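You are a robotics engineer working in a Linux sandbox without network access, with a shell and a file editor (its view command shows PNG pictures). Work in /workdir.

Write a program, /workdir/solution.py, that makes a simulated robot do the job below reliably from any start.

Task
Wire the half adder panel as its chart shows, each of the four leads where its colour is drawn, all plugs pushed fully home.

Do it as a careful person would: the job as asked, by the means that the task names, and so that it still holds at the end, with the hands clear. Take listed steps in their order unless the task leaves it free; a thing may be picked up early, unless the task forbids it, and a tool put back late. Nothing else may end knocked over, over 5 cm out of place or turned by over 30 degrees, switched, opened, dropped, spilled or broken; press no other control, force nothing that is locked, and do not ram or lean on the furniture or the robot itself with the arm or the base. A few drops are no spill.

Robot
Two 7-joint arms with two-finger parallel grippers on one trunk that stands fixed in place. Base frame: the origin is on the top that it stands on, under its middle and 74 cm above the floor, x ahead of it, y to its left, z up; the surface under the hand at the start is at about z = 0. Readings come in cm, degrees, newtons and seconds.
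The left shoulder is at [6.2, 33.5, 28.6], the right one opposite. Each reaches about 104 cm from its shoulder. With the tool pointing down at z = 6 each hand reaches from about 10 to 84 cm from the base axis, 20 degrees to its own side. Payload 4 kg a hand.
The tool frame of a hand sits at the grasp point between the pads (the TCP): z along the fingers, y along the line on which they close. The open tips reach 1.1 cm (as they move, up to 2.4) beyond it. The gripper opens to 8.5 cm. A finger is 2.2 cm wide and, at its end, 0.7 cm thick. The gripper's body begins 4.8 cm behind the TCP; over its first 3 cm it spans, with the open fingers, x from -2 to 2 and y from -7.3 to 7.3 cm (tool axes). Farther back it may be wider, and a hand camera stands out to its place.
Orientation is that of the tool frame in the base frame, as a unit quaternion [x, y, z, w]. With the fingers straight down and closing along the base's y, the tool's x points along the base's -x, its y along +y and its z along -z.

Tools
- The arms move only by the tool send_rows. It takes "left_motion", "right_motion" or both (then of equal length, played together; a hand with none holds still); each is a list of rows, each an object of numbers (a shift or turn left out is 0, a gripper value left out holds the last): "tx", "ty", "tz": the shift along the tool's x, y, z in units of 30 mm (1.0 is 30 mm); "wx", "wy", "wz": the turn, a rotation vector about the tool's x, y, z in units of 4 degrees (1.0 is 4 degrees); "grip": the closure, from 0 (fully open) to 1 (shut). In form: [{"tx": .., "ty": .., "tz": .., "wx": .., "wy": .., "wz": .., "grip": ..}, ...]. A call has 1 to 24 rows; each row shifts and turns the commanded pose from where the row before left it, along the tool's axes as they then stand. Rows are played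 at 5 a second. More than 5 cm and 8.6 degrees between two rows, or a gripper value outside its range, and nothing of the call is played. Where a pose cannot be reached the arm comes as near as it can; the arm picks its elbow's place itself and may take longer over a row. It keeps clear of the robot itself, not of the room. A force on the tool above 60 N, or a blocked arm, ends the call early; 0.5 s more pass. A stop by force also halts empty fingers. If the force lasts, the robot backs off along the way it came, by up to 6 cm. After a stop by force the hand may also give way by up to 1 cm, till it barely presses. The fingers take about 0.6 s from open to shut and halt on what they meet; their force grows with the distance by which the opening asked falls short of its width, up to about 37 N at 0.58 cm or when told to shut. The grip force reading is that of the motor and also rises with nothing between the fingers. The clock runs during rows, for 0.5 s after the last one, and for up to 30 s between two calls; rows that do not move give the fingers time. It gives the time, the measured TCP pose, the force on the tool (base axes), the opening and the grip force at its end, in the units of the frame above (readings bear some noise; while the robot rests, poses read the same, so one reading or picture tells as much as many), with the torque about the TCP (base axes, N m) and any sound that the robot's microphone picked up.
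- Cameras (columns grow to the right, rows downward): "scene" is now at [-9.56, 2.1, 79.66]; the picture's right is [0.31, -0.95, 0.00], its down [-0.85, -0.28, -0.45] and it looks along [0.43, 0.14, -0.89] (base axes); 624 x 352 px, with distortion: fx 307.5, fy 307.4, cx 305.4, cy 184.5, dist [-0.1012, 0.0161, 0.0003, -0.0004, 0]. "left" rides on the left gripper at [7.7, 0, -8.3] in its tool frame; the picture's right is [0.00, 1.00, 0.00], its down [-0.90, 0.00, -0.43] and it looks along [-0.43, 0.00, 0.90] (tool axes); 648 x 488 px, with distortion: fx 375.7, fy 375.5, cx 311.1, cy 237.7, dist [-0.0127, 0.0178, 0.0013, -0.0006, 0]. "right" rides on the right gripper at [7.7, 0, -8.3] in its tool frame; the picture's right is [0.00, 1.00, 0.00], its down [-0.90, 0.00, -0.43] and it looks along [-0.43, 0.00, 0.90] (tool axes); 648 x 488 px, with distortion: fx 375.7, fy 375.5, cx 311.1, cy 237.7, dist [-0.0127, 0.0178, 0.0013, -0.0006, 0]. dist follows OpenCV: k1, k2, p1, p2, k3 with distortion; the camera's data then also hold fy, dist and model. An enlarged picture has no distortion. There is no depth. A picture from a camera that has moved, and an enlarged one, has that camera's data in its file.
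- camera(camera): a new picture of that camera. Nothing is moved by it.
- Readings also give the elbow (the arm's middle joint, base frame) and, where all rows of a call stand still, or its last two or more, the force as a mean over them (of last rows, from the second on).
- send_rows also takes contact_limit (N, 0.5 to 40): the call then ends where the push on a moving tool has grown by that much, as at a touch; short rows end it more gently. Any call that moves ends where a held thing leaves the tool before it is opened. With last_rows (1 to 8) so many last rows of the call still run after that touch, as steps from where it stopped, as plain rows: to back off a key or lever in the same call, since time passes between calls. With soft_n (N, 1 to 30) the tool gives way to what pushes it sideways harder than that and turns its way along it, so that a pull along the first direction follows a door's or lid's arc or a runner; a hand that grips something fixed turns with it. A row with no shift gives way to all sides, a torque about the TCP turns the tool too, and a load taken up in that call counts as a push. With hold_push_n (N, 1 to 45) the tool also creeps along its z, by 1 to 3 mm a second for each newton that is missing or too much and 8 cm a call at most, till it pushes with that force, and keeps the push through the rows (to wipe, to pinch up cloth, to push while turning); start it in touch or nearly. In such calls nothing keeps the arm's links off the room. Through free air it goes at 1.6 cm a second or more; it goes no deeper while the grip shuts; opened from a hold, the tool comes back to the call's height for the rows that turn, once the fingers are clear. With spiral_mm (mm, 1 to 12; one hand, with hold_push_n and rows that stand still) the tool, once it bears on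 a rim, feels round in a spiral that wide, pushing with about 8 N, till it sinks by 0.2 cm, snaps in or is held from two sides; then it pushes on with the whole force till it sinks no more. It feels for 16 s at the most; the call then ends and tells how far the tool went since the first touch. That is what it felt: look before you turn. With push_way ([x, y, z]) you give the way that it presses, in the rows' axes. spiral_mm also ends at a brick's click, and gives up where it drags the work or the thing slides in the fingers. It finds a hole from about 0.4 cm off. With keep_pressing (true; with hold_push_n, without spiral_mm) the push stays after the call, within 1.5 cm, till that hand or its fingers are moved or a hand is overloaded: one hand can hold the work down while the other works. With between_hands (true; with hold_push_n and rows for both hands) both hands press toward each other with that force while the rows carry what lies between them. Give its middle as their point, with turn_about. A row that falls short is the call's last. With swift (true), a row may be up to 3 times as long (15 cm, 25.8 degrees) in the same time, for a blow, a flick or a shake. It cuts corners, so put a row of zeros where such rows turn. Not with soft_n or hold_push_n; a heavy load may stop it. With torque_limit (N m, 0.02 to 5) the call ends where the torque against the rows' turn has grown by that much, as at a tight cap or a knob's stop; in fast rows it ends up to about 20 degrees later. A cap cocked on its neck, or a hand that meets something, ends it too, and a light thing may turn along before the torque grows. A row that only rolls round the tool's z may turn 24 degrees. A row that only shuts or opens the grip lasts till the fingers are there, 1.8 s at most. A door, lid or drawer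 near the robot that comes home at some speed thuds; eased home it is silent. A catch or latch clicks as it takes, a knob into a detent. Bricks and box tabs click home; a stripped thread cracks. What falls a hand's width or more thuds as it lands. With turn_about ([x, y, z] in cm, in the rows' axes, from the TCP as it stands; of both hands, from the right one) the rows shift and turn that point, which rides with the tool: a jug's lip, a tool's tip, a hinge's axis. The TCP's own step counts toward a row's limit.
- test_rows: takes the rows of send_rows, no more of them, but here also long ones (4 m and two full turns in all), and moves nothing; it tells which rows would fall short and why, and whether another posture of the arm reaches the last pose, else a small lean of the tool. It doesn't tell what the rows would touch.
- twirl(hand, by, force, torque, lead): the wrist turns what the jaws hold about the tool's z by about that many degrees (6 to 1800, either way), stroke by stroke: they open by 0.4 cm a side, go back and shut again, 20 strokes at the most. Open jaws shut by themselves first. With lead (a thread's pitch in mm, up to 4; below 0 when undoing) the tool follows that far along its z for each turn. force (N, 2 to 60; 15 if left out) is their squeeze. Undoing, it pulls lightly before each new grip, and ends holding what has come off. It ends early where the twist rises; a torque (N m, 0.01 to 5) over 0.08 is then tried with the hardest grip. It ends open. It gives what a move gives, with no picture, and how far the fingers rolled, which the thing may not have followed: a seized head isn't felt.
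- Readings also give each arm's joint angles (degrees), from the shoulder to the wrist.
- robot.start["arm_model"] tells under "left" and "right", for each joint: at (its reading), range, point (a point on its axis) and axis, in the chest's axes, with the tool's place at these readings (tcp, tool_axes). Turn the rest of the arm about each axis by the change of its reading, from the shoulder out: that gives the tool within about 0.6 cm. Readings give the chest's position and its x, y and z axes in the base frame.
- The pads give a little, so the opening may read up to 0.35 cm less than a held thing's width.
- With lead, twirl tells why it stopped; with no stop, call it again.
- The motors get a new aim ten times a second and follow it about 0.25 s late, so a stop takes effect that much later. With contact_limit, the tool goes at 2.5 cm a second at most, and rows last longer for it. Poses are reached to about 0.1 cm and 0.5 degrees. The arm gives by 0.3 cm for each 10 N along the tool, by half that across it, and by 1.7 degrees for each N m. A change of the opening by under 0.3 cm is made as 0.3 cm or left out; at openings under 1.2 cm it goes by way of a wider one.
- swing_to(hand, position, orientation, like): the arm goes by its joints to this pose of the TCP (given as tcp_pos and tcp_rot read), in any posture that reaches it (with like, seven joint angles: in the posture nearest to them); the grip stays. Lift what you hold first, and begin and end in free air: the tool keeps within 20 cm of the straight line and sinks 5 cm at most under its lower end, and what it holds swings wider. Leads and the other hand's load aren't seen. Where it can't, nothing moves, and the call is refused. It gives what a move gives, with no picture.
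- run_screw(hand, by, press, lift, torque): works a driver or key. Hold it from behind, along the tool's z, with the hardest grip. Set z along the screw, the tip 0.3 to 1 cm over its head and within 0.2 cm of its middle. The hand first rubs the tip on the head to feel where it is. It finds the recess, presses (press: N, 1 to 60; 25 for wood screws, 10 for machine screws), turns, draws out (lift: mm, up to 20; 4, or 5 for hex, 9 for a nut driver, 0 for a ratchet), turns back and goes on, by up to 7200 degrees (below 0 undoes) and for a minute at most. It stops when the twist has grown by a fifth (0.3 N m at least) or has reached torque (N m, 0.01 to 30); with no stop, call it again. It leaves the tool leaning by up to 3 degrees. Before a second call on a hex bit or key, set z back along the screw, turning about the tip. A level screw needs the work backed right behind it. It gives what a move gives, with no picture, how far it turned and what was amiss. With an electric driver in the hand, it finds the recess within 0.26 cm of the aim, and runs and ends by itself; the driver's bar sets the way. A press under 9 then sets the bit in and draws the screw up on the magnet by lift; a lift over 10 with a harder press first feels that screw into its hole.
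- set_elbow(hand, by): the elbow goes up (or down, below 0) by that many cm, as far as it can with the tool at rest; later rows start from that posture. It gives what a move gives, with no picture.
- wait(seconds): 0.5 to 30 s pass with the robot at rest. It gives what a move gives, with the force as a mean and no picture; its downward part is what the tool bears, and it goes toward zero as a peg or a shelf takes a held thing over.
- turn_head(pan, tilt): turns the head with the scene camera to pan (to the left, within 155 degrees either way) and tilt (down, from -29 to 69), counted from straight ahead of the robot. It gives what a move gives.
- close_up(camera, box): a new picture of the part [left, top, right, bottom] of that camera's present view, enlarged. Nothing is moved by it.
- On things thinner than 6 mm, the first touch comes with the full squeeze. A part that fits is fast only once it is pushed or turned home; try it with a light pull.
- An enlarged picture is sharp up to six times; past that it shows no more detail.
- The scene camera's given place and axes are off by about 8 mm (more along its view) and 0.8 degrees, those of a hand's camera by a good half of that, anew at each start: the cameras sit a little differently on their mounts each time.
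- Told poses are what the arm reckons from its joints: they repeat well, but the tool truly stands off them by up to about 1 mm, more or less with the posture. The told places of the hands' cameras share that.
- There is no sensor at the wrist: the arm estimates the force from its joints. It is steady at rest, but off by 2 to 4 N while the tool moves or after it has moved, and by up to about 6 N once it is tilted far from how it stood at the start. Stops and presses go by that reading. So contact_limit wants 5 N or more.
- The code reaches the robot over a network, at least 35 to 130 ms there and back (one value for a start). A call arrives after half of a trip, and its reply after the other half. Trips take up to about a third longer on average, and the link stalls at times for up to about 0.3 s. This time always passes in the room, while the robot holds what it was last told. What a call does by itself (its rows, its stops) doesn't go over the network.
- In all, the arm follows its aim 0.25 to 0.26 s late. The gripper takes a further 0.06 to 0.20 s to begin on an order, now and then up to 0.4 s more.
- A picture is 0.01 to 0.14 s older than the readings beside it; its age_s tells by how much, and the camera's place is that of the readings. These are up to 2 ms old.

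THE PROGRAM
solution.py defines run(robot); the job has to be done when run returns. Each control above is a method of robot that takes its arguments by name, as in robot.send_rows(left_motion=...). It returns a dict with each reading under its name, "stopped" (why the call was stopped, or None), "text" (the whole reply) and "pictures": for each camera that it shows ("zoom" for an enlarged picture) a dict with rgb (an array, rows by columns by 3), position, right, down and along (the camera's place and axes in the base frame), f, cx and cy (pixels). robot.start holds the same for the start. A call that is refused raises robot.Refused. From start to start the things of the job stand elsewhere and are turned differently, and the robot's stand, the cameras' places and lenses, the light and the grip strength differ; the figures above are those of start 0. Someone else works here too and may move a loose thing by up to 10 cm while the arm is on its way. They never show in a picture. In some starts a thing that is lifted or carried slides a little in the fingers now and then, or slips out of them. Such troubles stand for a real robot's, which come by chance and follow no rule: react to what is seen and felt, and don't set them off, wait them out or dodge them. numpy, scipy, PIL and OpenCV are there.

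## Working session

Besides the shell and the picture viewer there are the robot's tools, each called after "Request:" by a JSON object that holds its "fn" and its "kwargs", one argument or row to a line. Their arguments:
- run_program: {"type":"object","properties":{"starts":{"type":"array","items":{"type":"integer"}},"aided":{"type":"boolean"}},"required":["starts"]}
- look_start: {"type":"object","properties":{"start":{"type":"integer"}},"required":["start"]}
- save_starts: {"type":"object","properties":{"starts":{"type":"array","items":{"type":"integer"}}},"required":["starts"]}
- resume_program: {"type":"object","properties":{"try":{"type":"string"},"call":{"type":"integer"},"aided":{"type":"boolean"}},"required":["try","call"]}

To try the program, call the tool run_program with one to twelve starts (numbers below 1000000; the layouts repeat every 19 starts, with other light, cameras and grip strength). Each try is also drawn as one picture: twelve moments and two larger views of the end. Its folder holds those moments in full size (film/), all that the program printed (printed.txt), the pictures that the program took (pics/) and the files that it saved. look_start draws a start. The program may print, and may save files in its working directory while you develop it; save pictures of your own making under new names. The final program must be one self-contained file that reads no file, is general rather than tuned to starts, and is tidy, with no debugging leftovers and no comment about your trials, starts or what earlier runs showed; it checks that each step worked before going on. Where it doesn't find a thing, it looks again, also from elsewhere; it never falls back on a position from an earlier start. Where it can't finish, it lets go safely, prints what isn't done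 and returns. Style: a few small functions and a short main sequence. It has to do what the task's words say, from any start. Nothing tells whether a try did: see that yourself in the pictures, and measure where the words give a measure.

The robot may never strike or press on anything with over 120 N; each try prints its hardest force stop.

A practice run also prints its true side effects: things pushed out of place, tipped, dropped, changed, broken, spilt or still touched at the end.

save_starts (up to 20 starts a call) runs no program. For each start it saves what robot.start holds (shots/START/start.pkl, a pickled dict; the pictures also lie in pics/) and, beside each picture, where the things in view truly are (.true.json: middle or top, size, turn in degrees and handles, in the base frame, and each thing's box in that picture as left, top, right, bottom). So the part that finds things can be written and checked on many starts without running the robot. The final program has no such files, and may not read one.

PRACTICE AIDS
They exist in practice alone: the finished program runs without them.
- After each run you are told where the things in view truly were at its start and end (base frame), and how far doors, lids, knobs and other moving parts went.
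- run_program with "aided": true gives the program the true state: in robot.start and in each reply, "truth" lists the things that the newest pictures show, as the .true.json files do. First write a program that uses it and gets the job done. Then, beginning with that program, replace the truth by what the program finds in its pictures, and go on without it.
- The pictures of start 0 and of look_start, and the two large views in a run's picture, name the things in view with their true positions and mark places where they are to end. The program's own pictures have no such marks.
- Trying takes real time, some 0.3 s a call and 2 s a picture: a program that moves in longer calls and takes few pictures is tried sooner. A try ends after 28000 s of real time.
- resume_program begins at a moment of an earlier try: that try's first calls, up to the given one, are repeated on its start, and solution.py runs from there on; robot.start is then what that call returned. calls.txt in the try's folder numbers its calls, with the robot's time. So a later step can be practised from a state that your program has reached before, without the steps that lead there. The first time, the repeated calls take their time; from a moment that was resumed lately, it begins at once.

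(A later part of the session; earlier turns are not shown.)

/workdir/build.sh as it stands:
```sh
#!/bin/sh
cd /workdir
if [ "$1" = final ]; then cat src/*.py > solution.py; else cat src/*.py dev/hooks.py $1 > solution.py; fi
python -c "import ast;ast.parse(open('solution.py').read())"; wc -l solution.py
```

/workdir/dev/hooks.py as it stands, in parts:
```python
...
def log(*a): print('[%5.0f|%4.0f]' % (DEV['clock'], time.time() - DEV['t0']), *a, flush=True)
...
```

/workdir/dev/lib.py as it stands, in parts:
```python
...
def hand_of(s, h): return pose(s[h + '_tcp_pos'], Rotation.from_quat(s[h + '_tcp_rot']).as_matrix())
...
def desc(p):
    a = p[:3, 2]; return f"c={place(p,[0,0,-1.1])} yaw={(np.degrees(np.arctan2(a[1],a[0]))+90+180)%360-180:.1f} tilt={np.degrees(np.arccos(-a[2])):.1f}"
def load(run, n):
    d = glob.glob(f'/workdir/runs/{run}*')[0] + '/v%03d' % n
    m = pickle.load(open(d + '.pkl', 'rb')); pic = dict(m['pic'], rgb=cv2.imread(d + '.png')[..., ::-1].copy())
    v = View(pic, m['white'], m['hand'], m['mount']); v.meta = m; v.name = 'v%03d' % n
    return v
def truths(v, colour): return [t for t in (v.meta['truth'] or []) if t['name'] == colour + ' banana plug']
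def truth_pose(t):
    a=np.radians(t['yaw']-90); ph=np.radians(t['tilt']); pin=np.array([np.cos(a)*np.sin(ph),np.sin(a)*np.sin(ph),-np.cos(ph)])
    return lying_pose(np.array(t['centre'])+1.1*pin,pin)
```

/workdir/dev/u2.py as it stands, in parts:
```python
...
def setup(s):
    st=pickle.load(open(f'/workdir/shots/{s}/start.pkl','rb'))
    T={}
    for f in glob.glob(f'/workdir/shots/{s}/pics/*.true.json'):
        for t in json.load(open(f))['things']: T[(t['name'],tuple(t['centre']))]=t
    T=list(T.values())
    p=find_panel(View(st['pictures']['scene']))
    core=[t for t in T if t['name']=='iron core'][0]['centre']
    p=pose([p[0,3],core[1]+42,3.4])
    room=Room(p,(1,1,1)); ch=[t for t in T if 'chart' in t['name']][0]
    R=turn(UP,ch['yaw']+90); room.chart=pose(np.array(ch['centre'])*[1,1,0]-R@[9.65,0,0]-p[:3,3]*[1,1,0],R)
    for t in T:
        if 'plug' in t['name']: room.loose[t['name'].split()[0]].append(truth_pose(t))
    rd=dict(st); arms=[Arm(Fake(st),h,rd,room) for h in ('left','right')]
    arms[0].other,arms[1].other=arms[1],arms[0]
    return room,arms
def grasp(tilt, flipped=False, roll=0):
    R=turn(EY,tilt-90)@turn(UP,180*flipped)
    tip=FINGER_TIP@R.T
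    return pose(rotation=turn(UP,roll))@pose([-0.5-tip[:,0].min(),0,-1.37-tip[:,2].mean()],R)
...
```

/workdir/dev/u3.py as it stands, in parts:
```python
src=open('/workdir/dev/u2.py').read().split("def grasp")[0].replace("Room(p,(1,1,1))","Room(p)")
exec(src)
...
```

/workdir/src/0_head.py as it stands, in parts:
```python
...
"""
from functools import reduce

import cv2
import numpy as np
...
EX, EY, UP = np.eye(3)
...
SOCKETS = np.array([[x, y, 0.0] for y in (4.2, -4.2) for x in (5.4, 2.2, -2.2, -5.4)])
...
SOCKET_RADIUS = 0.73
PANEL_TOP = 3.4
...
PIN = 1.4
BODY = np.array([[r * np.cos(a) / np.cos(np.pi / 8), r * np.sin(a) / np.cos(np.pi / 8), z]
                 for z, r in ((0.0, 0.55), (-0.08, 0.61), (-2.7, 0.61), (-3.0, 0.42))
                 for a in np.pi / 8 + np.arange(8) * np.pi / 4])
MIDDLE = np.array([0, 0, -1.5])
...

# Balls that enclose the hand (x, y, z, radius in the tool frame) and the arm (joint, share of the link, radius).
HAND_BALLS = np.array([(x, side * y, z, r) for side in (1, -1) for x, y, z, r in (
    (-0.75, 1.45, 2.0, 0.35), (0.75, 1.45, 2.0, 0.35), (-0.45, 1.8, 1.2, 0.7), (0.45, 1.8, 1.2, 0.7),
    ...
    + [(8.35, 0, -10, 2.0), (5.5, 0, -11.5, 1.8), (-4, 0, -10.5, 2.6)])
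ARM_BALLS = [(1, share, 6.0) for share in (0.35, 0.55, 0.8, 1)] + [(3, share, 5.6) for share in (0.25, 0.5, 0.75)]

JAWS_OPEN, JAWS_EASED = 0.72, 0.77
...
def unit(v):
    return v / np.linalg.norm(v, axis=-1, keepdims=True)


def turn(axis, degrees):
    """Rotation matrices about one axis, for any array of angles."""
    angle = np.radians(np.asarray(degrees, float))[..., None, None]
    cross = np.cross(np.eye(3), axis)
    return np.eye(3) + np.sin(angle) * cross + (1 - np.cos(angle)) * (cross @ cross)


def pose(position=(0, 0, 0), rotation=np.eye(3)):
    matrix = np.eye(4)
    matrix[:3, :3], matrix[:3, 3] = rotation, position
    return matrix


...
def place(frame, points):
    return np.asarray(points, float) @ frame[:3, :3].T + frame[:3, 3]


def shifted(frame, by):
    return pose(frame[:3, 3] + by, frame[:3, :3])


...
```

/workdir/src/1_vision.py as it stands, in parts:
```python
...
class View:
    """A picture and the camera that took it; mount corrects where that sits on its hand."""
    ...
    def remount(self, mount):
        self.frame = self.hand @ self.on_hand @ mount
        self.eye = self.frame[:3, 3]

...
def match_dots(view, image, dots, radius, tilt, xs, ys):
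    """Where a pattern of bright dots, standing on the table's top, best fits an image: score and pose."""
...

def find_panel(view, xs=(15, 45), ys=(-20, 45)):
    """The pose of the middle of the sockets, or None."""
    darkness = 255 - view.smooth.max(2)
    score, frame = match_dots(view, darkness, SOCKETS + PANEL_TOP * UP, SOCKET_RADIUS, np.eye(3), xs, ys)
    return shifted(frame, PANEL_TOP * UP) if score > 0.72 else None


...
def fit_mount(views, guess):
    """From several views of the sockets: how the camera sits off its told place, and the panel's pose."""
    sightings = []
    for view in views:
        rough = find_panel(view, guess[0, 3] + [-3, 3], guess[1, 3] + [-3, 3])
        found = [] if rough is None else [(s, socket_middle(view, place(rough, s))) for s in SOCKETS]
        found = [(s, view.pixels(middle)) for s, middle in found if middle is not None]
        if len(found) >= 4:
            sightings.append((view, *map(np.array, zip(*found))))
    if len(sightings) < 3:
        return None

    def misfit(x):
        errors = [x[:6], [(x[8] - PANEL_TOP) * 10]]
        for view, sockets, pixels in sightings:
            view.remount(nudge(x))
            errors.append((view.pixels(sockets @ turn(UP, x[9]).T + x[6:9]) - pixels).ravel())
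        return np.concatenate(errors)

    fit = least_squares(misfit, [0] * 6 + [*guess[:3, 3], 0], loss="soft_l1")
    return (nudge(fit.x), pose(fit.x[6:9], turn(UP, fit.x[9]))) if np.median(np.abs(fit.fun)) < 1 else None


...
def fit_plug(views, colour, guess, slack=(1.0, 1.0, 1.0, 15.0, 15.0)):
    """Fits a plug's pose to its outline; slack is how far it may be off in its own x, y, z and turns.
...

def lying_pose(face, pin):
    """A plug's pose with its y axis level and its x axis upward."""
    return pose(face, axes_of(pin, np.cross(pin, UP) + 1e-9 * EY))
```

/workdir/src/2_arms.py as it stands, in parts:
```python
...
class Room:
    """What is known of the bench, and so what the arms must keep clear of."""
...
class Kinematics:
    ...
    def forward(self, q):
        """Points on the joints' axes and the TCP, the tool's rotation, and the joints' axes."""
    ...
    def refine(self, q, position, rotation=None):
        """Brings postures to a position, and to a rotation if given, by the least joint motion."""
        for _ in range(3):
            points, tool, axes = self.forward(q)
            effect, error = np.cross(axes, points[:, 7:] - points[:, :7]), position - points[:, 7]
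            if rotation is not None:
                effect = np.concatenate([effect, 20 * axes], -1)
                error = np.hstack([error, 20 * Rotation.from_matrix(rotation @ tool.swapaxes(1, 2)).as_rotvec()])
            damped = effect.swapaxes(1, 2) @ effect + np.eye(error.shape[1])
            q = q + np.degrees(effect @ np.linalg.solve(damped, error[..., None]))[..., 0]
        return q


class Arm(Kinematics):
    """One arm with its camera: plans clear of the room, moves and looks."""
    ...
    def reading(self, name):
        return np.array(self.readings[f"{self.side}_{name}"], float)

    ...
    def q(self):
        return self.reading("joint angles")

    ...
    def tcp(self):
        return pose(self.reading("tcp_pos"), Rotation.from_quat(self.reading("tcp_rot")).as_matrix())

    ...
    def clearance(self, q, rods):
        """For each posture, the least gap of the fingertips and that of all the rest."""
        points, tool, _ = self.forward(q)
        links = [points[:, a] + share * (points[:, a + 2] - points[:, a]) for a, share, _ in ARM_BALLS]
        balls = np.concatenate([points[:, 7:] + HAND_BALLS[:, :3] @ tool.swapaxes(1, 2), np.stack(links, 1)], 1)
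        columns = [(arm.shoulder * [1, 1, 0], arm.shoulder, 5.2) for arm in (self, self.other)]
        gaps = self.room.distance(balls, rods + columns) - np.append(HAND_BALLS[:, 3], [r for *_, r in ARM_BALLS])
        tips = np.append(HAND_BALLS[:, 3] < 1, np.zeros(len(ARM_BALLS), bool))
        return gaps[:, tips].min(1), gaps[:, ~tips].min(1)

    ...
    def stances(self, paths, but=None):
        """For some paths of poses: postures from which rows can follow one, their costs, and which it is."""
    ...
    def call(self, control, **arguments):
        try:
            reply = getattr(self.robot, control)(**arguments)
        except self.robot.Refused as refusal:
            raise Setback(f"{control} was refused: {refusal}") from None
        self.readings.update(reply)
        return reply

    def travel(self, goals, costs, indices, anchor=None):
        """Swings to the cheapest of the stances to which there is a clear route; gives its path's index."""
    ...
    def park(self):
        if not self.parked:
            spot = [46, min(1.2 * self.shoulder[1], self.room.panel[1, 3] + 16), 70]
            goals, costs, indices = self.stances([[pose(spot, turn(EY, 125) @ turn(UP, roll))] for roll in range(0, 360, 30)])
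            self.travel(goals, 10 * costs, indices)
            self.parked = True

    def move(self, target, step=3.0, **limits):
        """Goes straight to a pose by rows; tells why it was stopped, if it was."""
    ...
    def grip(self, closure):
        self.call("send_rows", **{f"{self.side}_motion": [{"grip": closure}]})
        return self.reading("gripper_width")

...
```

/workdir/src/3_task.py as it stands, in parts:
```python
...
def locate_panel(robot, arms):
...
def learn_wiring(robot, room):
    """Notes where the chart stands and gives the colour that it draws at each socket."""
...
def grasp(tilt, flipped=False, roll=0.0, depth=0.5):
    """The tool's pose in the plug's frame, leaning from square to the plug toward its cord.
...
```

View /workdir/pics/m.png

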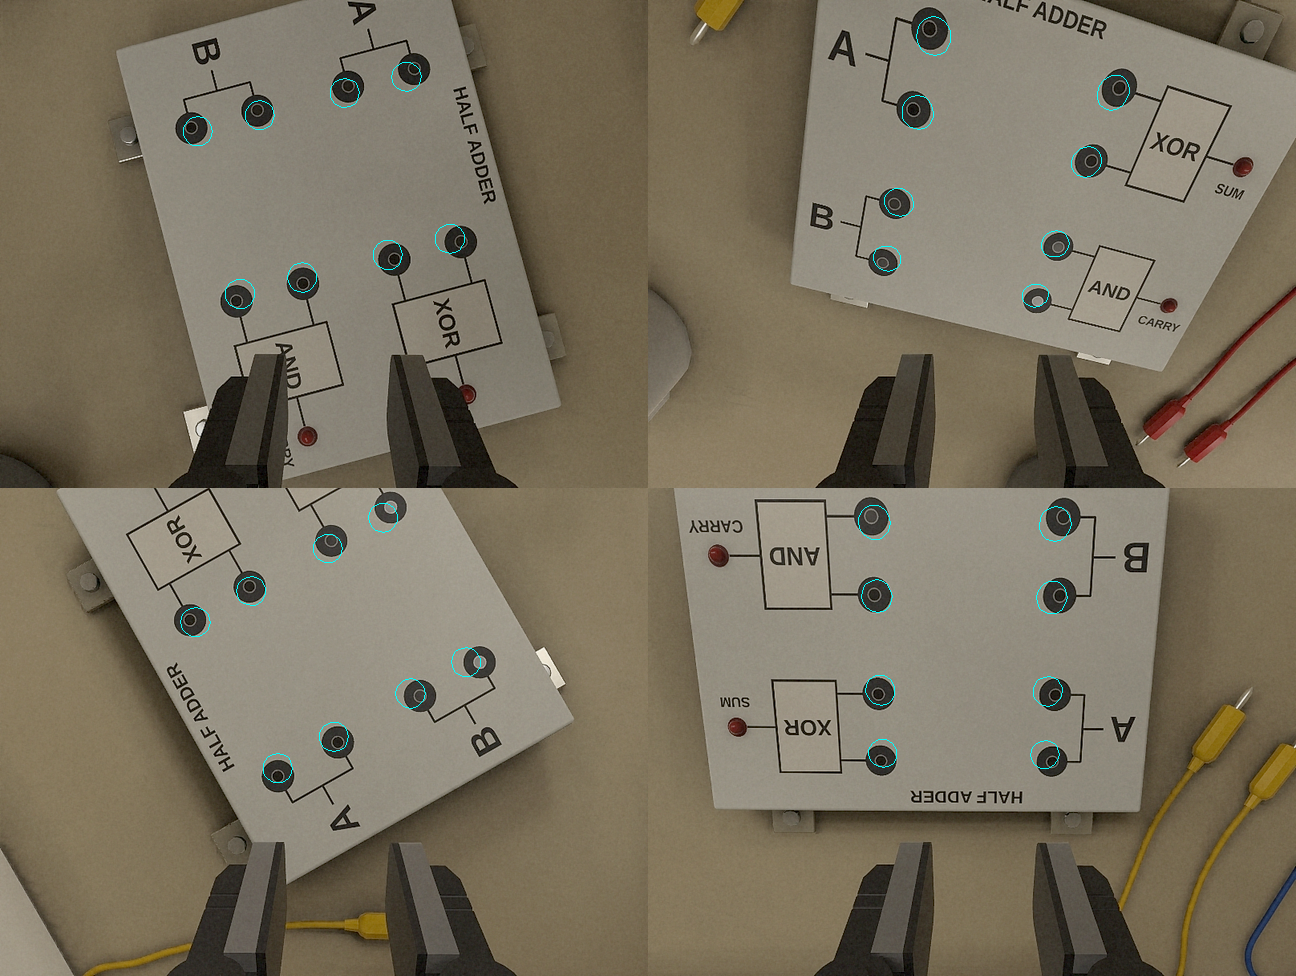

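```bash
cd /workdir; cat > dev/u7.py <<'E'
exec(open('/workdir/dev/lib.py').read())
views=[load('009_start8',n) for n in range(1,6)]
print([(t['name'],t['centre'],t.get('size')) for t in views[0].meta['truth']][:30])
guess=views[0].meta['panel']
sight=[]
for view in views:
    darkness=255-view.smooth.max(2)
    res=[]
    for dz in np.arange(-2,3.1,0.5):
        s,f=match_dots(view,darkness,SOCKETS+(PANEL_TOP+dz)*UP,SOCKET_RADIUS,np.eye(3),guess[0,3]+[-3,3],guess[1,3]+[-3,3])
        res.append((round(s,2),dz,f[:2,3].round(2)))
    print(max(res,key=lambda r:r[0]))
for s in range(19):
    st=pickle.load(open(f'/workdir/shots/{s}/start.pkl','rb'))
    v=View(st['pictures']['scene']); darkness=255-v.smooth.max(2)
    p=find_panel(v)
    res=[]
    for k in np.arange(0.9,1.15,0.02):
        sc,f=match_dots(v,darkness,SOCKETS*k+PANEL_TOP*UP,SOCKET_RADIUS*k,np.eye(3),p[0,3]+[-2,2],p[1,3]+[-2,2]); res.append((round(sc,2),round(k,2)))
    print(s,max(res), View(st['pictures']['left'],hand=hand_of(st,'left')).on_hand[:3,3])
E
python dev/u7.py
```

```text
[('red patch lead', [18.6, -8.5, 0.3], None), ('red banana plug', [9.0, -3.4, 0.6], [1.2, 1.2, 5.0]), ('red banana plug', [7.7, -7.2, 0.6], [1.2, 1.2, 5.0]), ('yellow patch lead', [37.3, 24.5, 0.3], None), ('yellow banana plug', [28.6, 30.2, 0.6], [1.2, 1.2, 5.0]), ('yellow banana plug', [26.5, 26.7, 0.6], [1.2, 1.2, 5.0]), ('blue patch lead', [35.7, 34.4, 0.3], None), ('blue banana plug', [26.3, 39.9, 0.6], [1.2, 1.2, 5.0]), ('blue banana plug', [24.9, 36.1, 0.6], [1.2, 1.2, 5.0]), ('green patch lead', [30.5, -20.0, 0.3], None), ('green banana plug', [22.1, -13.8, 0.6], [1.2, 1.2, 5.0]), ('green banana plug', [19.9, -17.1, 0.6], [1.2, 1.2, 5.0]), ('half adder chart', [52.5, 0.4, 13.3], [42.0, 19.3, 26.5]), ('blue coil', [17.0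, -30.4, 2.3], [4.8, 6.9, 4.6]), ('iron core', [33.5, -29.0, 3.5], [9.0, 2.0, 7.0]), ('thumb nut', [25.5, -33.0, 0.8], [3.0, 3.0, 1.5])]
(np.float64(0.98), np.float64(1.5), array([23.06, 13.35]))
(np.float64(0.98), np.float64(1.0), array([23.72, 12.81]))
(np.float64(0.95), np.float64(1.0), array([21.64, 12.59]))
(np.float64(0.98), np.float64(1.5), array([21.64, 13.35]))
(np.float64(0.8), np.float64(0.5), array([22.51, 11.93]))
0 (np.float64(0.97), np.float64(1.0)) [ 7.66  0.01 -8.28]
1 (np.float64(0.97), np.float64(1.0)) [ 7.66 -0.   -8.31]
2 (np.float64(0.92), np.float64(1.02)) [ 7.71  0.02 -8.25]
3 (np.float64(0.96), np.float64(1.0)) [ 7.72 -0.   -8.26]
4 (np.float64(0.96), np.float64(1.0)) [ 7.76 -0.01 -8.25]
5 (np.float64(0.96), np.float64(1.0)) [ 7.67 -0.   -8.29]
6 (np.float64(0.96), np.float64(0.98)) [ 7.67  0.   -8.3 ]
7 (np.float64(0.96), np.float64(1.02)) [ 7.7   0.04 -8.29]
8 (np.float64(0.97), np.float64(1.0)) [ 7.66 -0.03 -8.28]
9 (np.float64(0.96), np.float64(1.0)) [ 7.66  0.03 -8.29]
10 (np.float64(0.97), np.float64(1.0)) [ 7.68 -0.04 -8.29]
11 (np.float64(0.96), np.float64(1.0)) [ 7.68 -0.   -8.3 ]
12 (np.float64(0.97), np.float64(0.98)) [ 7.67 -0.02 -8.27]
13 (np.float64(0.96), np.float64(1.0)) [ 7.72  0.01 -8.31]
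14 (np.float64(0.97), np.float64(1.02)) [ 7.7   0.02 -8.3 ]
15 (np.float64(0.95), np.float64(1.02)) [ 7.68  0.01 -8.29]
16 (np.float64(0.97), np.float64(1.0)) [ 7.69 -0.02 -8.3 ]
17 (np.float64(0.96), np.float64(1.0)) [ 7.69  0.02 -8.3 ]
18 (np.float64(0.95), np.float64(1.0)) [ 7.66  0.01 -8.3 ]
```

```bash
cd /workdir; cat > dev/x_elbow.py <<'E'

def run(robot):
    readings, room = dict(robot.start), Room(None)
    arms = [Arm(robot, side, readings, room) for side in ("left", "right")]
    arms[0].other, arms[1].other = arms[1], arms[0]
    room.panel = locate_panel(robot, arms)
    for arm in arms:
        arm.grip(JAWS_OPEN)
        arm.park()
    learn_wiring(robot, room)
    arm = arms[0]; rec = []
    def note(tag, pred=None):
        log(tag, arm.q, 'elbow', arm.reading('elbow'), 'tcp', arm.tcp[:3, 3], '' if pred is None else pred.round(1))
        rec.append((tag, arm.q, arm.reading('elbow'), arm.tcp, readings['clock']))
    for spot, yaw in (((16, 12, 12), 205), ((22, -2, 12), 180), ((25, 8, 12), 120)):
        plug = lying_pose(np.array(spot, float), turn(UP, yaw) @ EX)
        path = [shifted(plug @ grasp(45), h * UP) for h in (10, 5, 0)]
        goals, costs, idx = arm.stances([path])
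        log('stances', len(goals))
        if not len(goals): continue
        keep = goals[:, 5] > 0
        keep &= goals[:, 1] > 0
        goals = goals[keep]; order = np.argsort(goals[:, 2])
        for k in order[[0, len(order) // 2, -1]]:
            try: arm.travel(goals[k:k + 1], np.zeros(1), np.zeros(1, int))
            except Setback as e: log(e); continue
            note('start')
            arm.call('send_rows', left_motion=[{'tx': 0}] * 10); note('still')
            for t in (path[1], path[2]):
                pred = arm.refine(arm.q[None], t[:3, 3], t[:3, :3])[0]
                arm.move(t); note('down', pred)
            arm.move(shifted(path[2], -2 * UP), 0.1); note('slow')
            arm.move(path[0]); note('up')
    pickle.dump(rec, open('rec.pkl', 'wb'))
E
./build.sh dev/x_elbow.py
```

```text
1135 solution.py
```

Request:
{"fn": "run_program", "kwargs": {
  "starts": [6],
  "aided": true
}}

```text
start 6: the program ran to its end; ended at 215 s after 93 calls; force stops 0; side effects: none; picture: runs/010_start6/film.png
truly, at the start (base frame, cm): red patch lead middle [41.3, -5.4, 0.3]; red banana plug middle [32.5, -3.3, 0.6], turned -87.0 degrees; red banana plug middle [32.7, -7.3, 0.6], turned -87.0 degrees; yellow patch lead middle [25.8, 20.8, 2.0]; yellow banana plug middle [15.7, 18.6, 0.6], turned -66.0 degrees; yellow banana plug middle [17.3, 15.0, 0.6], turned -66.0 degrees; blue patch lead middle [27.4, 27.1, 0.3]; blue banana plug middle [16.6, 28.2, 0.6], turned -85.0 degrees; blue banana plug middle [16.9, 24.2, 0.6], turned -85.0 degrees; green patch lead middle [32.4, -10.3, 0.3]; green banana plug middle [23.0, -4.4, 0.6], turned -104.0 degrees; green banana plug middle [22.0, -8.3, 0.6], turned -104.0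 degrees; half adder chart middle [55.5, 14.6, 13.3], turned -91.0 degrees; iron core middle [43.5, -29.0, 3.5], turned -85.0 degrees; blue coil middle [27.0, -30.4, 2.3], turned -95.0 degrees; thumb nut middle [35.5, -33.0, 0.8], turned 90.0 degrees
truly, at the end (base frame, cm): red banana plug middle [32.5, -3.3, 0.6], turned -87.0 degrees; red banana plug middle [32.7, -7.3, 0.6], turned -87.0 degrees; yellow patch lead middle [25.8, 20.8, 2.0]; yellow banana plug middle [15.7, 18.6, 0.6], turned -66.0 degrees; yellow banana plug middle [17.3, 15.0, 0.6], turned -66.0 degrees; blue patch lead middle [27.4, 27.1, 0.3]; blue banana plug middle [16.6, 28.2, 0.6], turned -85.0 degrees; blue banana plug middle [16.9, 24.2, 0.6], turned -85.0 degrees; green patch lead middle [32.4, -10.3, 0.3]; green banana plug middle [23.0, -4.4, 0.6], turned -104.0 degrees; green banana plug middle [22.0, -8.3, 0.6], turned -104.0 degrees; half adder chart middle [55.5, 14.6, 13.3], turned -91.0 degrees; blue coil middle [27.0, -30.4, 2.3], turned -95.0 degrees; iron core middle [43.5, -29.0, 3.5], turned -85.0 degrees
 5.39 23.89] 
[  158|  92] still [ 35.5  48.6 -40.9  73.7  18.  112.  162.1] elbow [31.89 15.41 56.7 ] tcp [26.52  5.38 23.91] 
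[  159|  93] down [ 35.7  52.3 -40.   77.1  20.2 105.8 161. ] elbow [33.2 14.3 54.7] tcp [26.52  5.42 18.87] [ 35.7  52.1 -39.8  77.   19.9 105.8 161.4]
[  160|  94] down [ 36.   56.5 -39.4  78.9  22.4 100.5 160.6] elbow [34.6 13.1 52.1] tcp [26.51  5.3  14.02] [ 35.9  56.4 -38.9  79.2  22.1 100.1 160.6]
[  165|  96] slow [ 35.9  58.4 -38.9  79.6  23.1  98.1 160.1] elbow [35.3  12.71 50.99] tcp [26.52  5.32 11.91] 
[  167|  97] up [ 35.5  48.6 -41.2  73.5  18.2 112.3 161.8] elbow [31.89 15.37 56.7 ] tcp [26.52  5.34 24.02] 
[  191| 108]  travel left n 1 i 0 q [  71.   44.   29.   76.   -7.  109. -161.] tcp [26.5  5.4 24. ]
[  191| 108] start [  71.    43.6   28.7   75.6   -6.9  108.8 -161. ] elbow [16.1   5.49 58.8 ] tcp [26.5   5.41 23.95] 
[  193| 110] still [  71.    43.6   28.7   75.6   -6.9  108.8 -160.9] elbow [16.1   5.49 58.8 ] tcp [26.5   5.41 23.95] 
[  194| 111] down [  71.    47.6   28.4   78.5   -8.4  102.6 -161.5] elbow [16.8   3.61 56.71] tcp [26.56  5.41 18.89] [  71.    47.3   28.1   78.8   -8.3  102.2 -161.2]
[  195| 111] down [  71.    51.4   27.6   80.9  -10.    96.1 -161.1] elbow [17.41  1.9  54.6 ] tcp [26.52  5.31 13.95] [  70.7   51.5   27.4   81.   -10.    96.2 -161.1]
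[  200| 114] slow [  70.5   53.3   27.1   81.4  -10.8   93.9 -160.6] elbow [17.91  1.32 53.5 ] tcp [26.54  5.28 11.94] 
[  202| 115] up [  71.6   43.8   29.5   75.5   -7.2  108.9 -161.2] elbow [15.9   5.31 58.69] tcp [26.43  5.31 23.96] 
[  204| 117]  travel left n 1 i 0 q [  82.   49.   52.   76.  -15.  111. -148.] tcp [26.5  5.4 23.9]
[  204| 117] start [  81.5   49.3   51.5   76.   -15.3  111.4 -148.1] elbow [11.49  1.2  55.59] tcp [26.51  5.37 23.92] 
[  206| 118] still [  81.5   49.3   51.4   76.   -15.2  111.4 -148.2] elbow [11.6   1.29 55.7 ] tcp [26.51  5.38 23.92] 
[  208| 119] down [  81.4   52.9   50.    79.3  -17.6  105.3 -148. ] elbow [11.81 -0.41 53.52] tcp [26.46  5.33 18.94] [  81.3   53.    50.1   79.3  -17.7  105.3 -148. ]
[  209| 120] down [  80.5   57.3   48.4   81.2  -20.3  100.1 -148.1] elbow [12.59 -1.99 50.92] tcp [26.57  5.44 13.92] [  80.8   57.2   48.6   81.4  -20.4   99.9 -148. ]
[  213| 122] slow [  80.9   59.2   48.9   82.1  -22.    98.  -147.1] elbow [12.52 -2.8  49.7 ] tcp [26.57  5.4  11.98] 
[  215| 124] up [  81.8   49.3   52.    76.1  -15.4  111.3 -147.6] elbow [11.4   1.18 55.59] tcp [26.53  5.36 24.  ]
```

```bash
cd /workdir; cut -c1-200 runs/010_start6/printed.txt | sed -n 6,32p; cat > dev/u8.py <<'E'
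exec(open('/workdir/dev/u2.py').read().split("def grasp")[0].replace("Room(p,(1,1,1))","Room(p)"))
room,arms=setup(6); arm=arms[0]
print(room.panel[:3,3], arm.points)
v=[load('009_start6',n) for n in (68,69,70)]
q=np.array([[-4,36,-17,120,-18,65,156.]])
for h in [x.meta['hand'] for x in v]+[shifted(v[2].meta['hand'],-2.5*UP)]:
    q=arm.refine(q,h[:3,3],h[:3,:3]); P=arm.forward(q)[0][0]
    print(q.round(1),'elbow',P[3],'tcp',P[7],arm.clearance(q,[]))
E
python dev/u8.py
```

```text
[   10|  10] stances 16
[   34|  23]  travel left n 1 i 0 q [ -6.  20. -30. 118. -24.  76. 142.] tcp [18.7 13.3 24. ]
[   34|  23] start [ -5.5  20.5 -29.5 118.4 -23.7  76.3 142.5] elbow [20.3 35.  68.1] tcp [18.72 13.31 23.97] 
[   36|  24] still [ -5.5  20.4 -29.4 118.4 -23.7  76.3 142.4] elbow [20.3 35.  68.1] tcp [18.74 13.31 23.97] 
[   37|  25] down [ -4.   27.4 -28.7 122.  -22.3  66.5 144.6] elbow [25.  34.9 66.1] tcp [18.76 13.26 18.86] [ -3.9  27.  -28.5 122.2 -22.5  66.5 144.8]
[   38|  25] down [ -1.7  34.2 -26.4 124.9 -21.7  57.1 147.7] elbow [29.4  34.3  63.61] tcp [18.7  13.29 13.92] [ -2.5  34.5 -27.4 124.8 -21.2  57.  147.1]
[   43|  27] slow [ -1.4  37.1 -26.  125.6 -21.5  53.4 148.4] elbow [31.22 34.2  62.32] tcp [18.84 13.25 12.02] 
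[   44|  29] up [ -5.   20.  -28.6 118.6 -23.8  76.2 142.7] elbow [19.99 34.89 68.19] tcp [18.75 13.4  23.9 ] 
[   46|  30]  travel left n 1 i 0 q [ 15.  18.  -3. 119. -28.  80. 151.] tcp [18.7 13.3 24. ]
[   46|  30] start [ 15.2  17.5  -3.2 119.  -28.4  80.5 151.1] elbow [18.29 30.19 68.71] tcp [18.74 13.27 23.99] 
[   49|  31] still [ 15.2  17.6  -3.2 119.  -28.4  80.5 151.1] elbow [18.41 30.19 68.7 ] tcp [18.74 13.28 23.97] 
[   50|  31] down [ 14.6  23.9  -3.7 123.  -29.5  71.4 155.6] elbow [22.59 29.19 67.12] tcp [18.73 13.29 18.94] [ 15.1  23.9  -3.2 122.9 -29.4  71.6 155.8]
[   51|  32] down [ 15.4  31.3  -2.8 125.5 -31.4  63.  161.2] elbow [27.2 27.7 64.6] tcp [18.76 13.26 13.87] [ 14.6  31.2  -3.9 125.4 -30.9  62.8 160.6]
[   56|  34] slow [ 15.1  34.2  -3.2 126.2 -32.2  59.5 163. ] elbow [29.01 27.41 63.39] tcp [18.76 13.29 11.93] 
[   57|  35] up [ 15.5  17.4  -2.7 119.  -28.4  80.6 151.1] elbow [18.29 30.21 68.71] tcp [18.79 13.32 24.  ] 
[   81|  49]  travel left n 1 i 0 q [  73.   42.   86.  121.  -39.  109. -169.] tcp [18.8 13.3 24. ]
[   81|  49] start [  72.8   41.6   86.1  120.9  -38.6  109.2 -168.9] elbow [15.51  6.2  59.59] tcp [18.78 13.28 23.98] 
[   83|  50] still [  72.8   41.6   86.1  120.9  -38.6  109.2 -168.9] elbow [15.51  6.2  59.59] tcp [18.78 13.28 23.99] 
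[   84|  51] down [  68.2   47.9   80.2  124.7  -43.   104.4 -163.5] elbow [18.69  4.   56.3 ] tcp [18.69 13.29 18.88] [  68.5   47.4   80.3  124.6  -42.9  104.  -163.6]
[   86|  52] down [  64.9   54.1   74.8  127.3  -48.5   99.9 -158.3] elbow [21.49  2.18 52.79] tcp [18.72 13.27 13.87] [  64.8   54.    74.7  127.1  -48.4   99.9 -158.1]
[   90|  54] slow [  63.9   56.5   72.6  127.7  -50.8   98.4 -156.4] elbow [22.49  1.6  51.27] tcp [18.73 13.26 11.98] 
[   92|  55] up [  72.8   40.8   85.7  121.1  -38.5  108.4 -169.5] elbow [15.3   6.61 59.98] tcp [18.71 13.38 24.  ] 
[   92|  55] stances 29
[  111|  67]  travel left n 1 i 0 q [  7.  65. -80.  79.  18.  92.  98.] tcp [25.  -2.  23.9]
[  111|  67] start [  7.3  64.6 -80.4  78.9  18.4  92.2  97.6] elbow [43.61 29.2  47.21] tcp [25.05 -2.02 23.94] 
[  113|  68] still [  7.4  64.5 -80.4  78.9  18.4  92.2  97.6] elbow [43.48 29.2  47.2 ] tcp [25.05 -2.01 23.94] 
[  114|  69] down [  7.   68.5 -78.4  82.5  22.1  87.3  98.3] elbow [44.8 29.3 44.6] tcp [24.98 -1.92 18.98] [  7.2  68.3 -77.8  82.2  21.7  87.4  99.1]
[31.53 13.    3.4 ] [[ 6.   32.98 15.75]
 [ 5.97 33.52 28.58]
 [ 8.07 34.28 49.51]
 [10.26 33.76 70.44]
 [30.35 35.18 65.01]
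 [40.52 36.21 62.25]
 [40.53 36.19 45.51]
 [40.53 36.19 31.3 ]]
[[ -4.2  35.7 -16.7 119.5 -17.6  64.9 156.1]] elbow [30.28 35.33 62.87] tcp [22.91 18.63 13.38] (array([7.74]), array([1.97]))
[[ -5.6  31.4 -17.8 129.7 -19.1  59.3 158.5]] elbow [27.58 35.66 64.61] tcp [17.41 19.44 13.76] (array([9.77]), array([1.64]))
[[ -3.2  44.8 -16.4 132.  -18.8  42.3 161.5]] elbow [35.45 35.2  58.56] tcp [17.36 19.41  5.48] (array([3.15]), array([2.1]))
[[ -3.   49.4 -16.  131.8 -18.8  38.1 162.7]] elbow [37.78 35.2  56.08] tcp [17.36 19.41  2.98] (array([0.65]), array([1.52]))
```

View /workdir/runs/009_start6/film/07_456s.png

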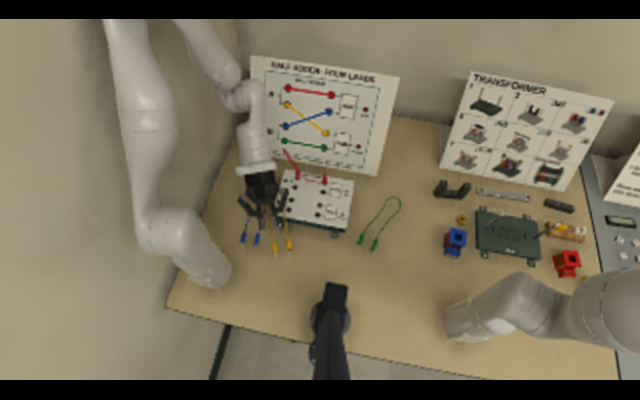

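```bash
cd /workdir; nproc; free -g | head -2; cat > dev/u9.py <<'E'
exec(open('/workdir/dev/lib.py').read())
cases=[('009_start3',(13,14,15),'red',(17,-1.2)),('009_start6',(68,69,70),'yellow',(15.7,18.6)),('009_start6',(85,86,87),'yellow',(15.7,18.6)),('009_start6',(38,39,40),'red',(32,-6))]
for run,ns,c,xy in cases:
    vs=[load(run,n) for n in ns]
    t=min(truths(vs[0],c),key=lambda t:np.linalg.norm(np.array(t['centre'][:2])-xy)); T=truth_pose(t)
    print(run,ns,t['centre'],t['yaw'],t['tilt'])
    if ns[0]==38: T=truth_pose(dict(t,yaw=-38.4))
    for dp in (0,-25,15):
        g=T@pose(MIDDLE)@pose(rotation=turn(EY,dp))@pose(-MIDDLE)
        for k in (2,3):
            p,s=fit_plug(vs[:k],c,g,(1,1,1,15,25)); print('  ',dp,k,desc(p),s)
E
python dev/u9.py
```

```text
2
               total        used        free      shared  buff/cache   available
Mem:               3           0           3           0           0           3
009_start3 (13, 14, 15) [17.0, -1.2, 0.6] -79.0 90
   0 2 c=[16.88 -1.28  0.89] yaw=-78.7 tilt=93.9 [0.92 0.9 ]
   0 3 c=[16.88 -1.29  0.76] yaw=-78.6 tilt=93.2 [0.92 0.89 0.89]
   -25 2 c=[16.91 -1.28  0.77] yaw=-77.9 tilt=79.4 [0.86 0.83]
   -25 3 c=[16.86 -1.29  0.75] yaw=-78.5 tilt=89.8 [0.92 0.89 0.89]
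   15 2 c=[16.9  -1.27  0.92] yaw=-78.7 tilt=93.9 [0.92 0.89]
   15 3 c=[16.88 -1.29  0.77] yaw=-78.6 tilt=93.5 [0.92 0.89 0.89]
009_start6 (68, 69, 70) [15.7, 18.6, 0.6] -66.0 90
   0 2 c=[15.74 18.65  0.69] yaw=-66.2 tilt=84.2 [0.79 0.92]
   0 3 c=[15.74 18.67  0.66] yaw=-65.8 tilt=87.9 [0.79 0.92 0.92]
   -25 2 c=[15.74 18.65  0.69] yaw=-66.3 tilt=82.9 [0.81 0.92]
   -25 3 c=[15.74 18.67  0.65] yaw=-65.8 tilt=86.8 [0.79 0.92 0.92]
   15 2 c=[15.73 18.64  0.86] yaw=-65.0 tilt=105.4 [0.76 0.92]
   15 3 c=[15.72 18.65  0.81] yaw=-65.2 tilt=104.6 [0.76 0.92 0.9 ]
009_start6 (85, 86, 87) [15.7, 18.6, 0.6] -66.0 90
   0 2 c=[15.68 18.67  0.53] yaw=-65.7 tilt=88.1 [0.76 0.92]
   0 3 c=[15.79 18.67  0.84] yaw=-65.7 tilt=89.8 [0.76 0.83 0.92]
   -25 2 c=[15.69 18.67  0.54] yaw=-65.7 tilt=86.7 [0.76 0.92]
   -25 3 c=[15.79 18.67  0.83] yaw=-65.8 tilt=88.0 [0.76 0.86 0.92]
   15 2 c=[15.65 18.66  0.56] yaw=-65.0 tilt=100.2 [0.76 0.9 ]
   15 3 c=[15.73 18.65  0.84] yaw=-64.7 tilt=103.5 [0.75 0.9  0.82]
009_start6 (38, 39, 40) [32.0, -6.1, 1.0] -20.0 75
   0 2 c=[32.03 -6.11  1.08] yaw=-38.3 tilt=77.6 [0.93 0.93]
   0 3 c=[32.04 -6.11  1.12] yaw=-38.5 tilt=76.0 [0.92 0.93 0.93]
   -25 2 c=[32.03 -6.11  1.07] yaw=-38.5 tilt=76.0 [0.92 0.93]
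   -25 3 c=[32.04 -6.11  1.12] yaw=-38.6 tilt=75.5 [0.92 0.93 0.92]
   15 2 c=[32.03 -6.11  1.07] yaw=-38.2 tilt=78.5 [0.93 0.93]
   15 3 c=[32.04 -6.11  1.13] yaw=-38.5 tilt=76.6 [0.92 0.93 0.93]
```

```bash
cd /workdir; cp -r src src_v1; python - <<'E'
import re
def sub(f, a, b):
    s=open(f).read(); assert a in s, (f,a); open(f,'w').write(s.replace(a,b,1))
H,V,A='src/0_head.py','src/1_vision.py','src/2_arms.py'
sub(H,'''# Balls that enclose the hand (x, y, z, radius in the tool frame) and the arm (joint, share of the link, radius).
''','''# Balls that enclose the hand: x, y, z and radius in the tool frame.
''')
sub(H,'''ARM_BALLS = [(1, share, 6.0) for share in (0.35, 0.55, 0.8, 1)] + [(3, share, 5.6) for share in (0.25, 0.5, 0.75)]
''','''# Balls that enclose the arm: joint, share of the link beyond it, offset along the joint's axis, and radius.
ARM_BALLS = ([(1, share, 0, 6.3) for share in (0.35, 0.55, 0.8)] + [(3, share, 0, 5.8) for share in (0.25, 0.5, 0.75)]
             + [(joint, 0, side * offset, r) for joint, offset, r in ((3, 3.3, 6.2), (5, 4.2, 4.6)) for side in (1, -1)])
''')
sub(H,"from functools import reduce\n","from functools import reduce\nfrom itertools import islice\n")
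sub(A,'''        points, tool, _ = self.forward(q)
        links = [points[:, a] + share * (points[:, a + 2] - points[:, a]) for a, share, _ in ARM_BALLS]
''','''        points, tool, axes = self.forward(q)
        links = [points[:, j] + share * (points[:, j + 2] - points[:, j]) + offset * axes[:, j]
                 for j, share, offset, _ in ARM_BALLS]
''')
sub(V,'''def find_panel(view, xs=(15, 45), ys=(-20, 45)):
    """The pose of the middle of the sockets, or None."""
    darkness = 255 - view.smooth.max(2)
    score, frame = match_dots(view, darkness, SOCKETS + PANEL_TOP * UP, SOCKET_RADIUS, np.eye(3), xs, ys)
    return shifted(frame, PANEL_TOP * UP) if score > 0.72 else None
''','''def find_panel(view, xs=(15, 45), ys=(-20, 45), levels=(PANEL_TOP,)):
    """The pose of the middle of the sockets, on whichever level it seems to be, or None."""
    darkness = 255 - view.smooth.max(2)
    matches = [match_dots(view, darkness, SOCKETS + level * UP, SOCKET_RADIUS, np.eye(3), xs, ys) for level in levels]
    best = np.argmax([score for score, _ in matches])
    return shifted(matches[best][1], levels[best] * UP) if matches[best][0] > 0.7 else None
''')
sub(V,'''        rough = find_panel(view, guess[0, 3] + [-3, 3], guess[1, 3] + [-3, 3])
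''','''        view.remount(np.eye(4))
        rough = find_panel(view, guess[0, 3] + [-4, 4], guess[1, 3] + [-4, 4], PANEL_TOP + np.linspace(-2.4, 2.4, 7))
''')
sub(V,'''def lying_pose(face, pin):''','''def settled(plug, eye):
    """Where a plug that seems to lie about on the table really lies, along the line of sight from this eye."""
    middle, pin = place(plug, MIDDLE), plug[:3, 2]
    pin = unit(pin * [1, 1, abs(pin[2]) > 0.05])
    gap = place(lying_pose(middle + 1.5 * pin, pin), np.vstack([BODY, (PIN + 0.1) * UP]))[:, 2].min()
    if abs(gap) > 0.35:
        return lying_pose(plug[:3, 3], plug[:3, 2])
    return lying_pose(middle + 1.5 * pin - gap * (eye - middle) / (eye - middle)[2], pin)


def lying_pose(face, pin):''')
E
cat > dev/u6.py <<'E'
exec(open('/workdir/dev/lib.py').read())
for run,ns in (('009_start8',(1,2,3)),('009_start8',(1,2,3,4,5)),('009_start6',(1,2,3)),('009_start3',(4,5,6))):
    views=[load(run,n) for n in ns]; t=time.time()
    r=fit_mount(views,views[0].meta['panel'])
    print(r and (r[0][:3, 3], Rotation.from_matrix(r[0][:3, :3]).as_rotvec(degrees=True), r[1][:3, 3], np.degrees(r[1][1, 0]).round(2)), time.time()-t)
E
python dev/u6.py; python dev/u3.py 2>&1 | cut -c1-250
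```

```text
(array([-0.36,  0.48,  1.56]), array([-0.08, -0.25,  0.21]), array([22.48, 12.93,  3.37]), np.float64(-0.63)) 2.135693073272705
(array([-0.32,  0.49,  1.55]), array([-0.04, -0.34,  0.3 ]), array([22.49, 12.93,  3.38]), np.float64(-0.73)) 4.179755210876465
(array([-0.1 ,  0.05, -0.15]), array([-0.42,  0.15,  0.07]), array([32.53, 13.02,  3.38]), np.float64(0.02)) 2.496143341064453
(array([-0.15,  0.05,  0.79]), array([-0.41,  0.29,  0.06]), array([32.43, 12.89,  3.28]), np.float64(0.19)) 2.3777902126312256
0 [2, 2, 3, 1, 2, 6, 1, 3, '4:r2 NOPLAN', '0:r1 NOPLAN', '1:r1 r3 3@-165', '5:r3 r4 3@120', '2:r1 l8 5@-90', '6:l5 l2 5@-90', '7:l1 l4 4@-90', '3:l1 l4 4@-90'] 28
Traceback (most recent call last):
  File "/workdir/dev/u3.py", line 20, in <module>
    hands.append(a.visit([[t] for t in targets if all(t[:3, 1] @ v[:3, 1] < 0.6 for v in hands[-2:])])[0]); out.append(n())
                 ~~~~~~~^^^^^^^^^^^^^^^^^^^^^^^^^^^^^^^^^^^^^^^^^^^^^^^^^^^^^^^^^^^^^^^^^^^^^^^^^^^^^^
  File "<string>", line 613, in visit
  File "<string>", line 620, in park
  File "<string>", line 601, in travel
Setback: the left arm has no clear way
```

```bash
cd /workdir; cat > dev/u10.py <<'E'
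src=open('/workdir/dev/u2.py').read().split("def grasp")[0].replace("Room(p,(1,1,1))","Room(p)")
exec(src)
room,arms=setup(1); a=arms[0]
print(room.panel[:3,3])
for roll in range(0,360,30):
  for y in (29,24,20):
    spot=[46,y,70]
    g,c,i=a.stances([[pose(spot, turn(EY, 125) @ turn(UP, roll))]])
    if len(g): k=c.argmin(); print(roll,y,len(g),g[k].round(),c[k].round(), a.clearance(g[k:k+1],[])[1])
print(a.q, a.clearance(a.q[None],[]))
E
python dev/u10.py
```

```text
[32.08 13.    3.4 ]
0 29 18 [-51. -19. -29.  68. 155. -75.  13.] 13.0 [3.24]
0 24 13 [-52. -20. -37.  66. 159. -75.   6.] 20.0 [3.24]
0 20 13 [ -9. -11. -33.  64.  16.  74. 157.] 12.0 [1.74]
30 29 23 [ -22.  -15.  -18.   68.   -6.   72. -149.] 7.0 [3.24]
30 24 19 [ -27.  -15.  -31.   66.   -2.   72. -157.] 13.0 [3.24]
30 20 18 [ -39.  -16.  -44.   64.   -4.   73. -160.] 21.0 [3.24]
60 29 23 [ -22.  -15.  -18.   68.   -6.   72. -119.] 7.0 [3.24]
60 24 19 [ -11.  -13.  -24.   66.    7.   72. -134.] 9.0 [2.1]
60 20 20 [  -9.  -11.  -33.   64.   16.   74. -143.] 12.0 [1.73]
90 29 23 [-22. -15. -18.  68.  -6.  72. -89.] 7.0 [3.24]
90 24 19 [ -11.  -13.  -24.   66.    7.   72. -104.] 9.0 [2.11]
90 20 20 [  -9.  -11.  -33.   64.   16.   74. -113.] 12.0 [1.74]
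120 29 23 [-22. -15. -18.  68.  -6.  72. -59.] 7.0 [3.24]
120 24 19 [-11. -13. -24.  66.   8.  72. -74.] 9.0 [2.11]
120 20 20 [ -9. -11. -33.  64.  16.  74. -83.] 12.0 [1.74]
150 29 18 [-22. -15. -18.  68.  -6.  72. -29.] 7.0 [3.24]
150 24 19 [-11. -13. -24.  66.   8.  72. -44.] 9.0 [2.11]
150 20 20 [ -9. -11. -33.  64.  16.  74. -53.] 12.0 [1.74]
180 29 21 [-22. -15. -18.  68.  -6.  71.   1.] 7.0 [3.24]
180 24 15 [-11. -13. -24.  66.   8.  72. -14.] 9.0 [2.12]
180 20 14 [ -9. -11. -33.  64.  16.  74. -23.] 12.0 [1.75]
210 29 23 [-22. -15. -18.  68.  -6.  71.  31.] 7.0 [3.24]
210 24 19 [-11. -13. -24.  66.   8.  72.  16.] 9.0 [2.12]
210 20 18 [ -9. -11. -33.  64.  16.  74.   7.] 12.0 [1.75]
240 29 23 [-22. -15. -18.  68.  -6.  71.  61.] 7.0 [3.24]
240 24 19 [-11. -13. -24.  66.   7.  72.  46.] 9.0 [2.12]
240 20 20 [ -9. -11. -33.  64.  16.  74.  37.] 12.0 [1.75]
270 29 23 [-22. -15. -18.  68.  -6.  71.  91.] 7.0 [3.24]
270 24 19 [-11. -13. -24.  66.   7.  72.  76.] 9.0 [2.12]
270 20 20 [ -9. -11. -33.  64.  16.  74.  67.] 12.0 [1.75]
300 29 23 [-22. -15. -18.  68.  -7.  71. 121.] 7.0 [3.24]
300 24 19 [-11. -13. -24.  66.   7.  72. 106.] 9.0 [2.11]
300 20 20 [ -9. -11. -33.  64.  16.  74.  97.] 12.0 [1.74]
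330 29 18 [-22. -15. -18.  68.  -7.  71. 151.] 7.0 [3.24]
330 24 19 [-11. -13. -24.  66.   7.  72. 136.] 9.0 [2.11]
330 20 20 [ -9. -11. -33.  64.  16.  74. 127.] 12.0 [1.74]
[ 22.8 -10.6   5.1 123.7   1.1  66.8 161.8] (array([13.95]), array([-2.53]))
```

```bash
cd /workdir; cat > dev/x_wall.py <<'E'

def run(robot):
    readings, room = dict(robot.start), Room(None)
    arms = [Arm(robot, side, readings, room) for side in ("left", "right")]
    arms[0].other, arms[1].other = arms[1], arms[0]
    room.panel = locate_panel(robot, arms)
    print(readings['left_elbow'], readings['left_joint angles'])
    for pan, tilt in ((45, 15), (60, 50), (110, 30)):
        robot.turn_head(pan=pan, tilt=tilt); robot.camera(camera='scene')
E
./build.sh dev/x_wall.py
```

```text
1126 solution.py
```

Request:
{"fn": "run_program", "kwargs": {
  "starts": [6,1],
  "aided": true
}}

```text
start 6: the program ran to its end; ended at 7 s after 7 calls; force stops 0; side effects: none; picture: runs/011_start6/film.png
truly, at the start (base frame, cm): red patch lead middle [41.3, -5.4, 0.3]; red banana plug middle [32.5, -3.3, 0.6], turned -87.0 degrees; red banana plug middle [32.7, -7.3, 0.6], turned -87.0 degrees; yellow patch lead middle [25.8, 20.8, 2.0]; yellow banana plug middle [15.7, 18.6, 0.6], turned -66.0 degrees; yellow banana plug middle [17.3, 15.0, 0.6], turned -66.0 degrees; blue patch lead middle [27.4, 27.1, 0.3]; blue banana plug middle [16.6, 28.2, 0.6], turned -85.0 degrees; blue banana plug middle [16.9, 24.2, 0.6], turned -85.0 degrees; green patch lead middle [32.4, -10.3, 0.3]; green banana plug middle [23.0, -4.4, 0.6], turned -104.0 degrees; green banana plug middle [22.0, -8.3, 0.6], turned -104.0 degrees; half adder chart middle [55.5, 14.6, 13.3],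 turned -91.0 degrees; iron core middle [43.5, -29.0, 3.5], turned -85.0 degrees; blue coil middle [27.0, -30.4, 2.3], turned -95.0 degrees; thumb nut middle [35.5, -33.0, 0.8], turned 90.0 degrees
truly, at the end (base frame, cm): red patch lead middle [41.3, -5.4, 0.3]; red banana plug middle [32.5, -3.3, 0.6], turned -87.0 degrees; red banana plug middle [32.7, -7.3, 0.6], turned -87.0 degrees; yellow patch lead middle [25.8, 20.8, 2.0]; blue patch lead middle [27.4, 27.1, 0.3]; green patch lead middle [32.4, -10.3, 0.3]; green banana plug middle [23.0, -4.4, 0.6], turned -104.0 degrees; green banana plug middle [22.0, -8.3, 0.6], turned -104.0 degrees; half adder chart middle [55.5, 14.6, 13.3], turned -91.0 degrees; iron core middle [43.5, -29.0, 3.5], turned -85.0 degrees; blue coil middle [27.0, -30.4, 2.3], turned -95.0 degrees; thumb nut middle [35.5, -33.0, 0.8], turned 90.0 degrees
[    0|   2]  locate_panel -> [31.64 11.97  3.4 ]
[10.19, 33.79, 70.41] [-3.3, 5.8, 2.5, 99.3, -0.3, 74.9, -174.2]

start 1: the program ran to its end; ended at 6 s after 7 calls; force stops 0; side effects: none; picture: runs/011_start1/film.png
truly, at the start (base frame, cm): red patch lead middle [28.5, -3.7, 0.3]; red banana plug middle [17.6, -3.6, 0.6], turned -80.0 degrees; red banana plug middle [18.3, -7.5, 0.6], turned -80.0 degrees; yellow patch lead middle [27.1, 22.8, 0.3]; yellow banana plug middle [17.1, 21.9, 0.6], turned -84.0 degrees; yellow banana plug middle [17.5, 18.0, 0.6], turned -84.0 degrees; blue patch lead middle [24.7, 27.3, 0.3]; blue banana plug middle [15.7, 30.2, 0.6], turned -120.0 degrees; blue banana plug middle [13.7, 26.8, 0.6], turned -120.0 degrees; green patch lead middle [40.6, -18.8, 0.3]; green banana plug middle [29.9, -16.7, 0.6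], turned -90.0 degrees; green banana plug middle [29.8, -20.7, 0.6], turned -90.0 degrees; half adder chart middle [56.5, 15.4, 13.3], turned -95.0 degrees; iron core middle [43.5, -29.0, 3.5], turned -85.0 degrees; blue coil middle [27.0, -30.4, 2.3], turned -95.0 degrees; thumb nut middle [35.5, -33.0, 0.8], turned 90.0 degrees
truly, at the end (base frame, cm): red patch lead middle [28.5, -3.7, 0.3]; yellow patch lead middle [27.1, 22.8, 0.3]; yellow banana plug middle [17.1, 21.9, 0.6], turned -84.0 degrees; yellow banana plug middle [17.5, 18.0, 0.6], turned -84.0 degrees; blue patch lead middle [24.7, 27.3, 0.3]; blue banana plug middle [15.7, 30.2, 0.6], turned -120.0 degrees; blue banana plug middle [13.7, 26.8, 0.6], turned -120.0 degrees; green patch lead middle [40.6, -18.8, 0.3]; green banana plug middle [29.9, -16.7, 0.6], turned -90.0 degrees; green banana plug middle [29.8, -20.7, 0.6], turned -90.0 degrees; half adder chart middle [56.5, 15.4, 13.3], turned -95.0 degrees; iron core middle [43.5, -29.0, 3.5], turned -85.0 degrees; blue coil middle [27.0, -30.4, 2.3], turned -95.0 degrees; thumb nut middle [35.5, -33.0, 0.8], turned 90.0 degrees
[    0|   2]  locate_panel -> [32.08 13.94  3.4 ]
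[-0.88, 36.52, 69.99] [22.8, -10.6, 5.1, 123.7, 1.1, 66.8, 161.8]
```

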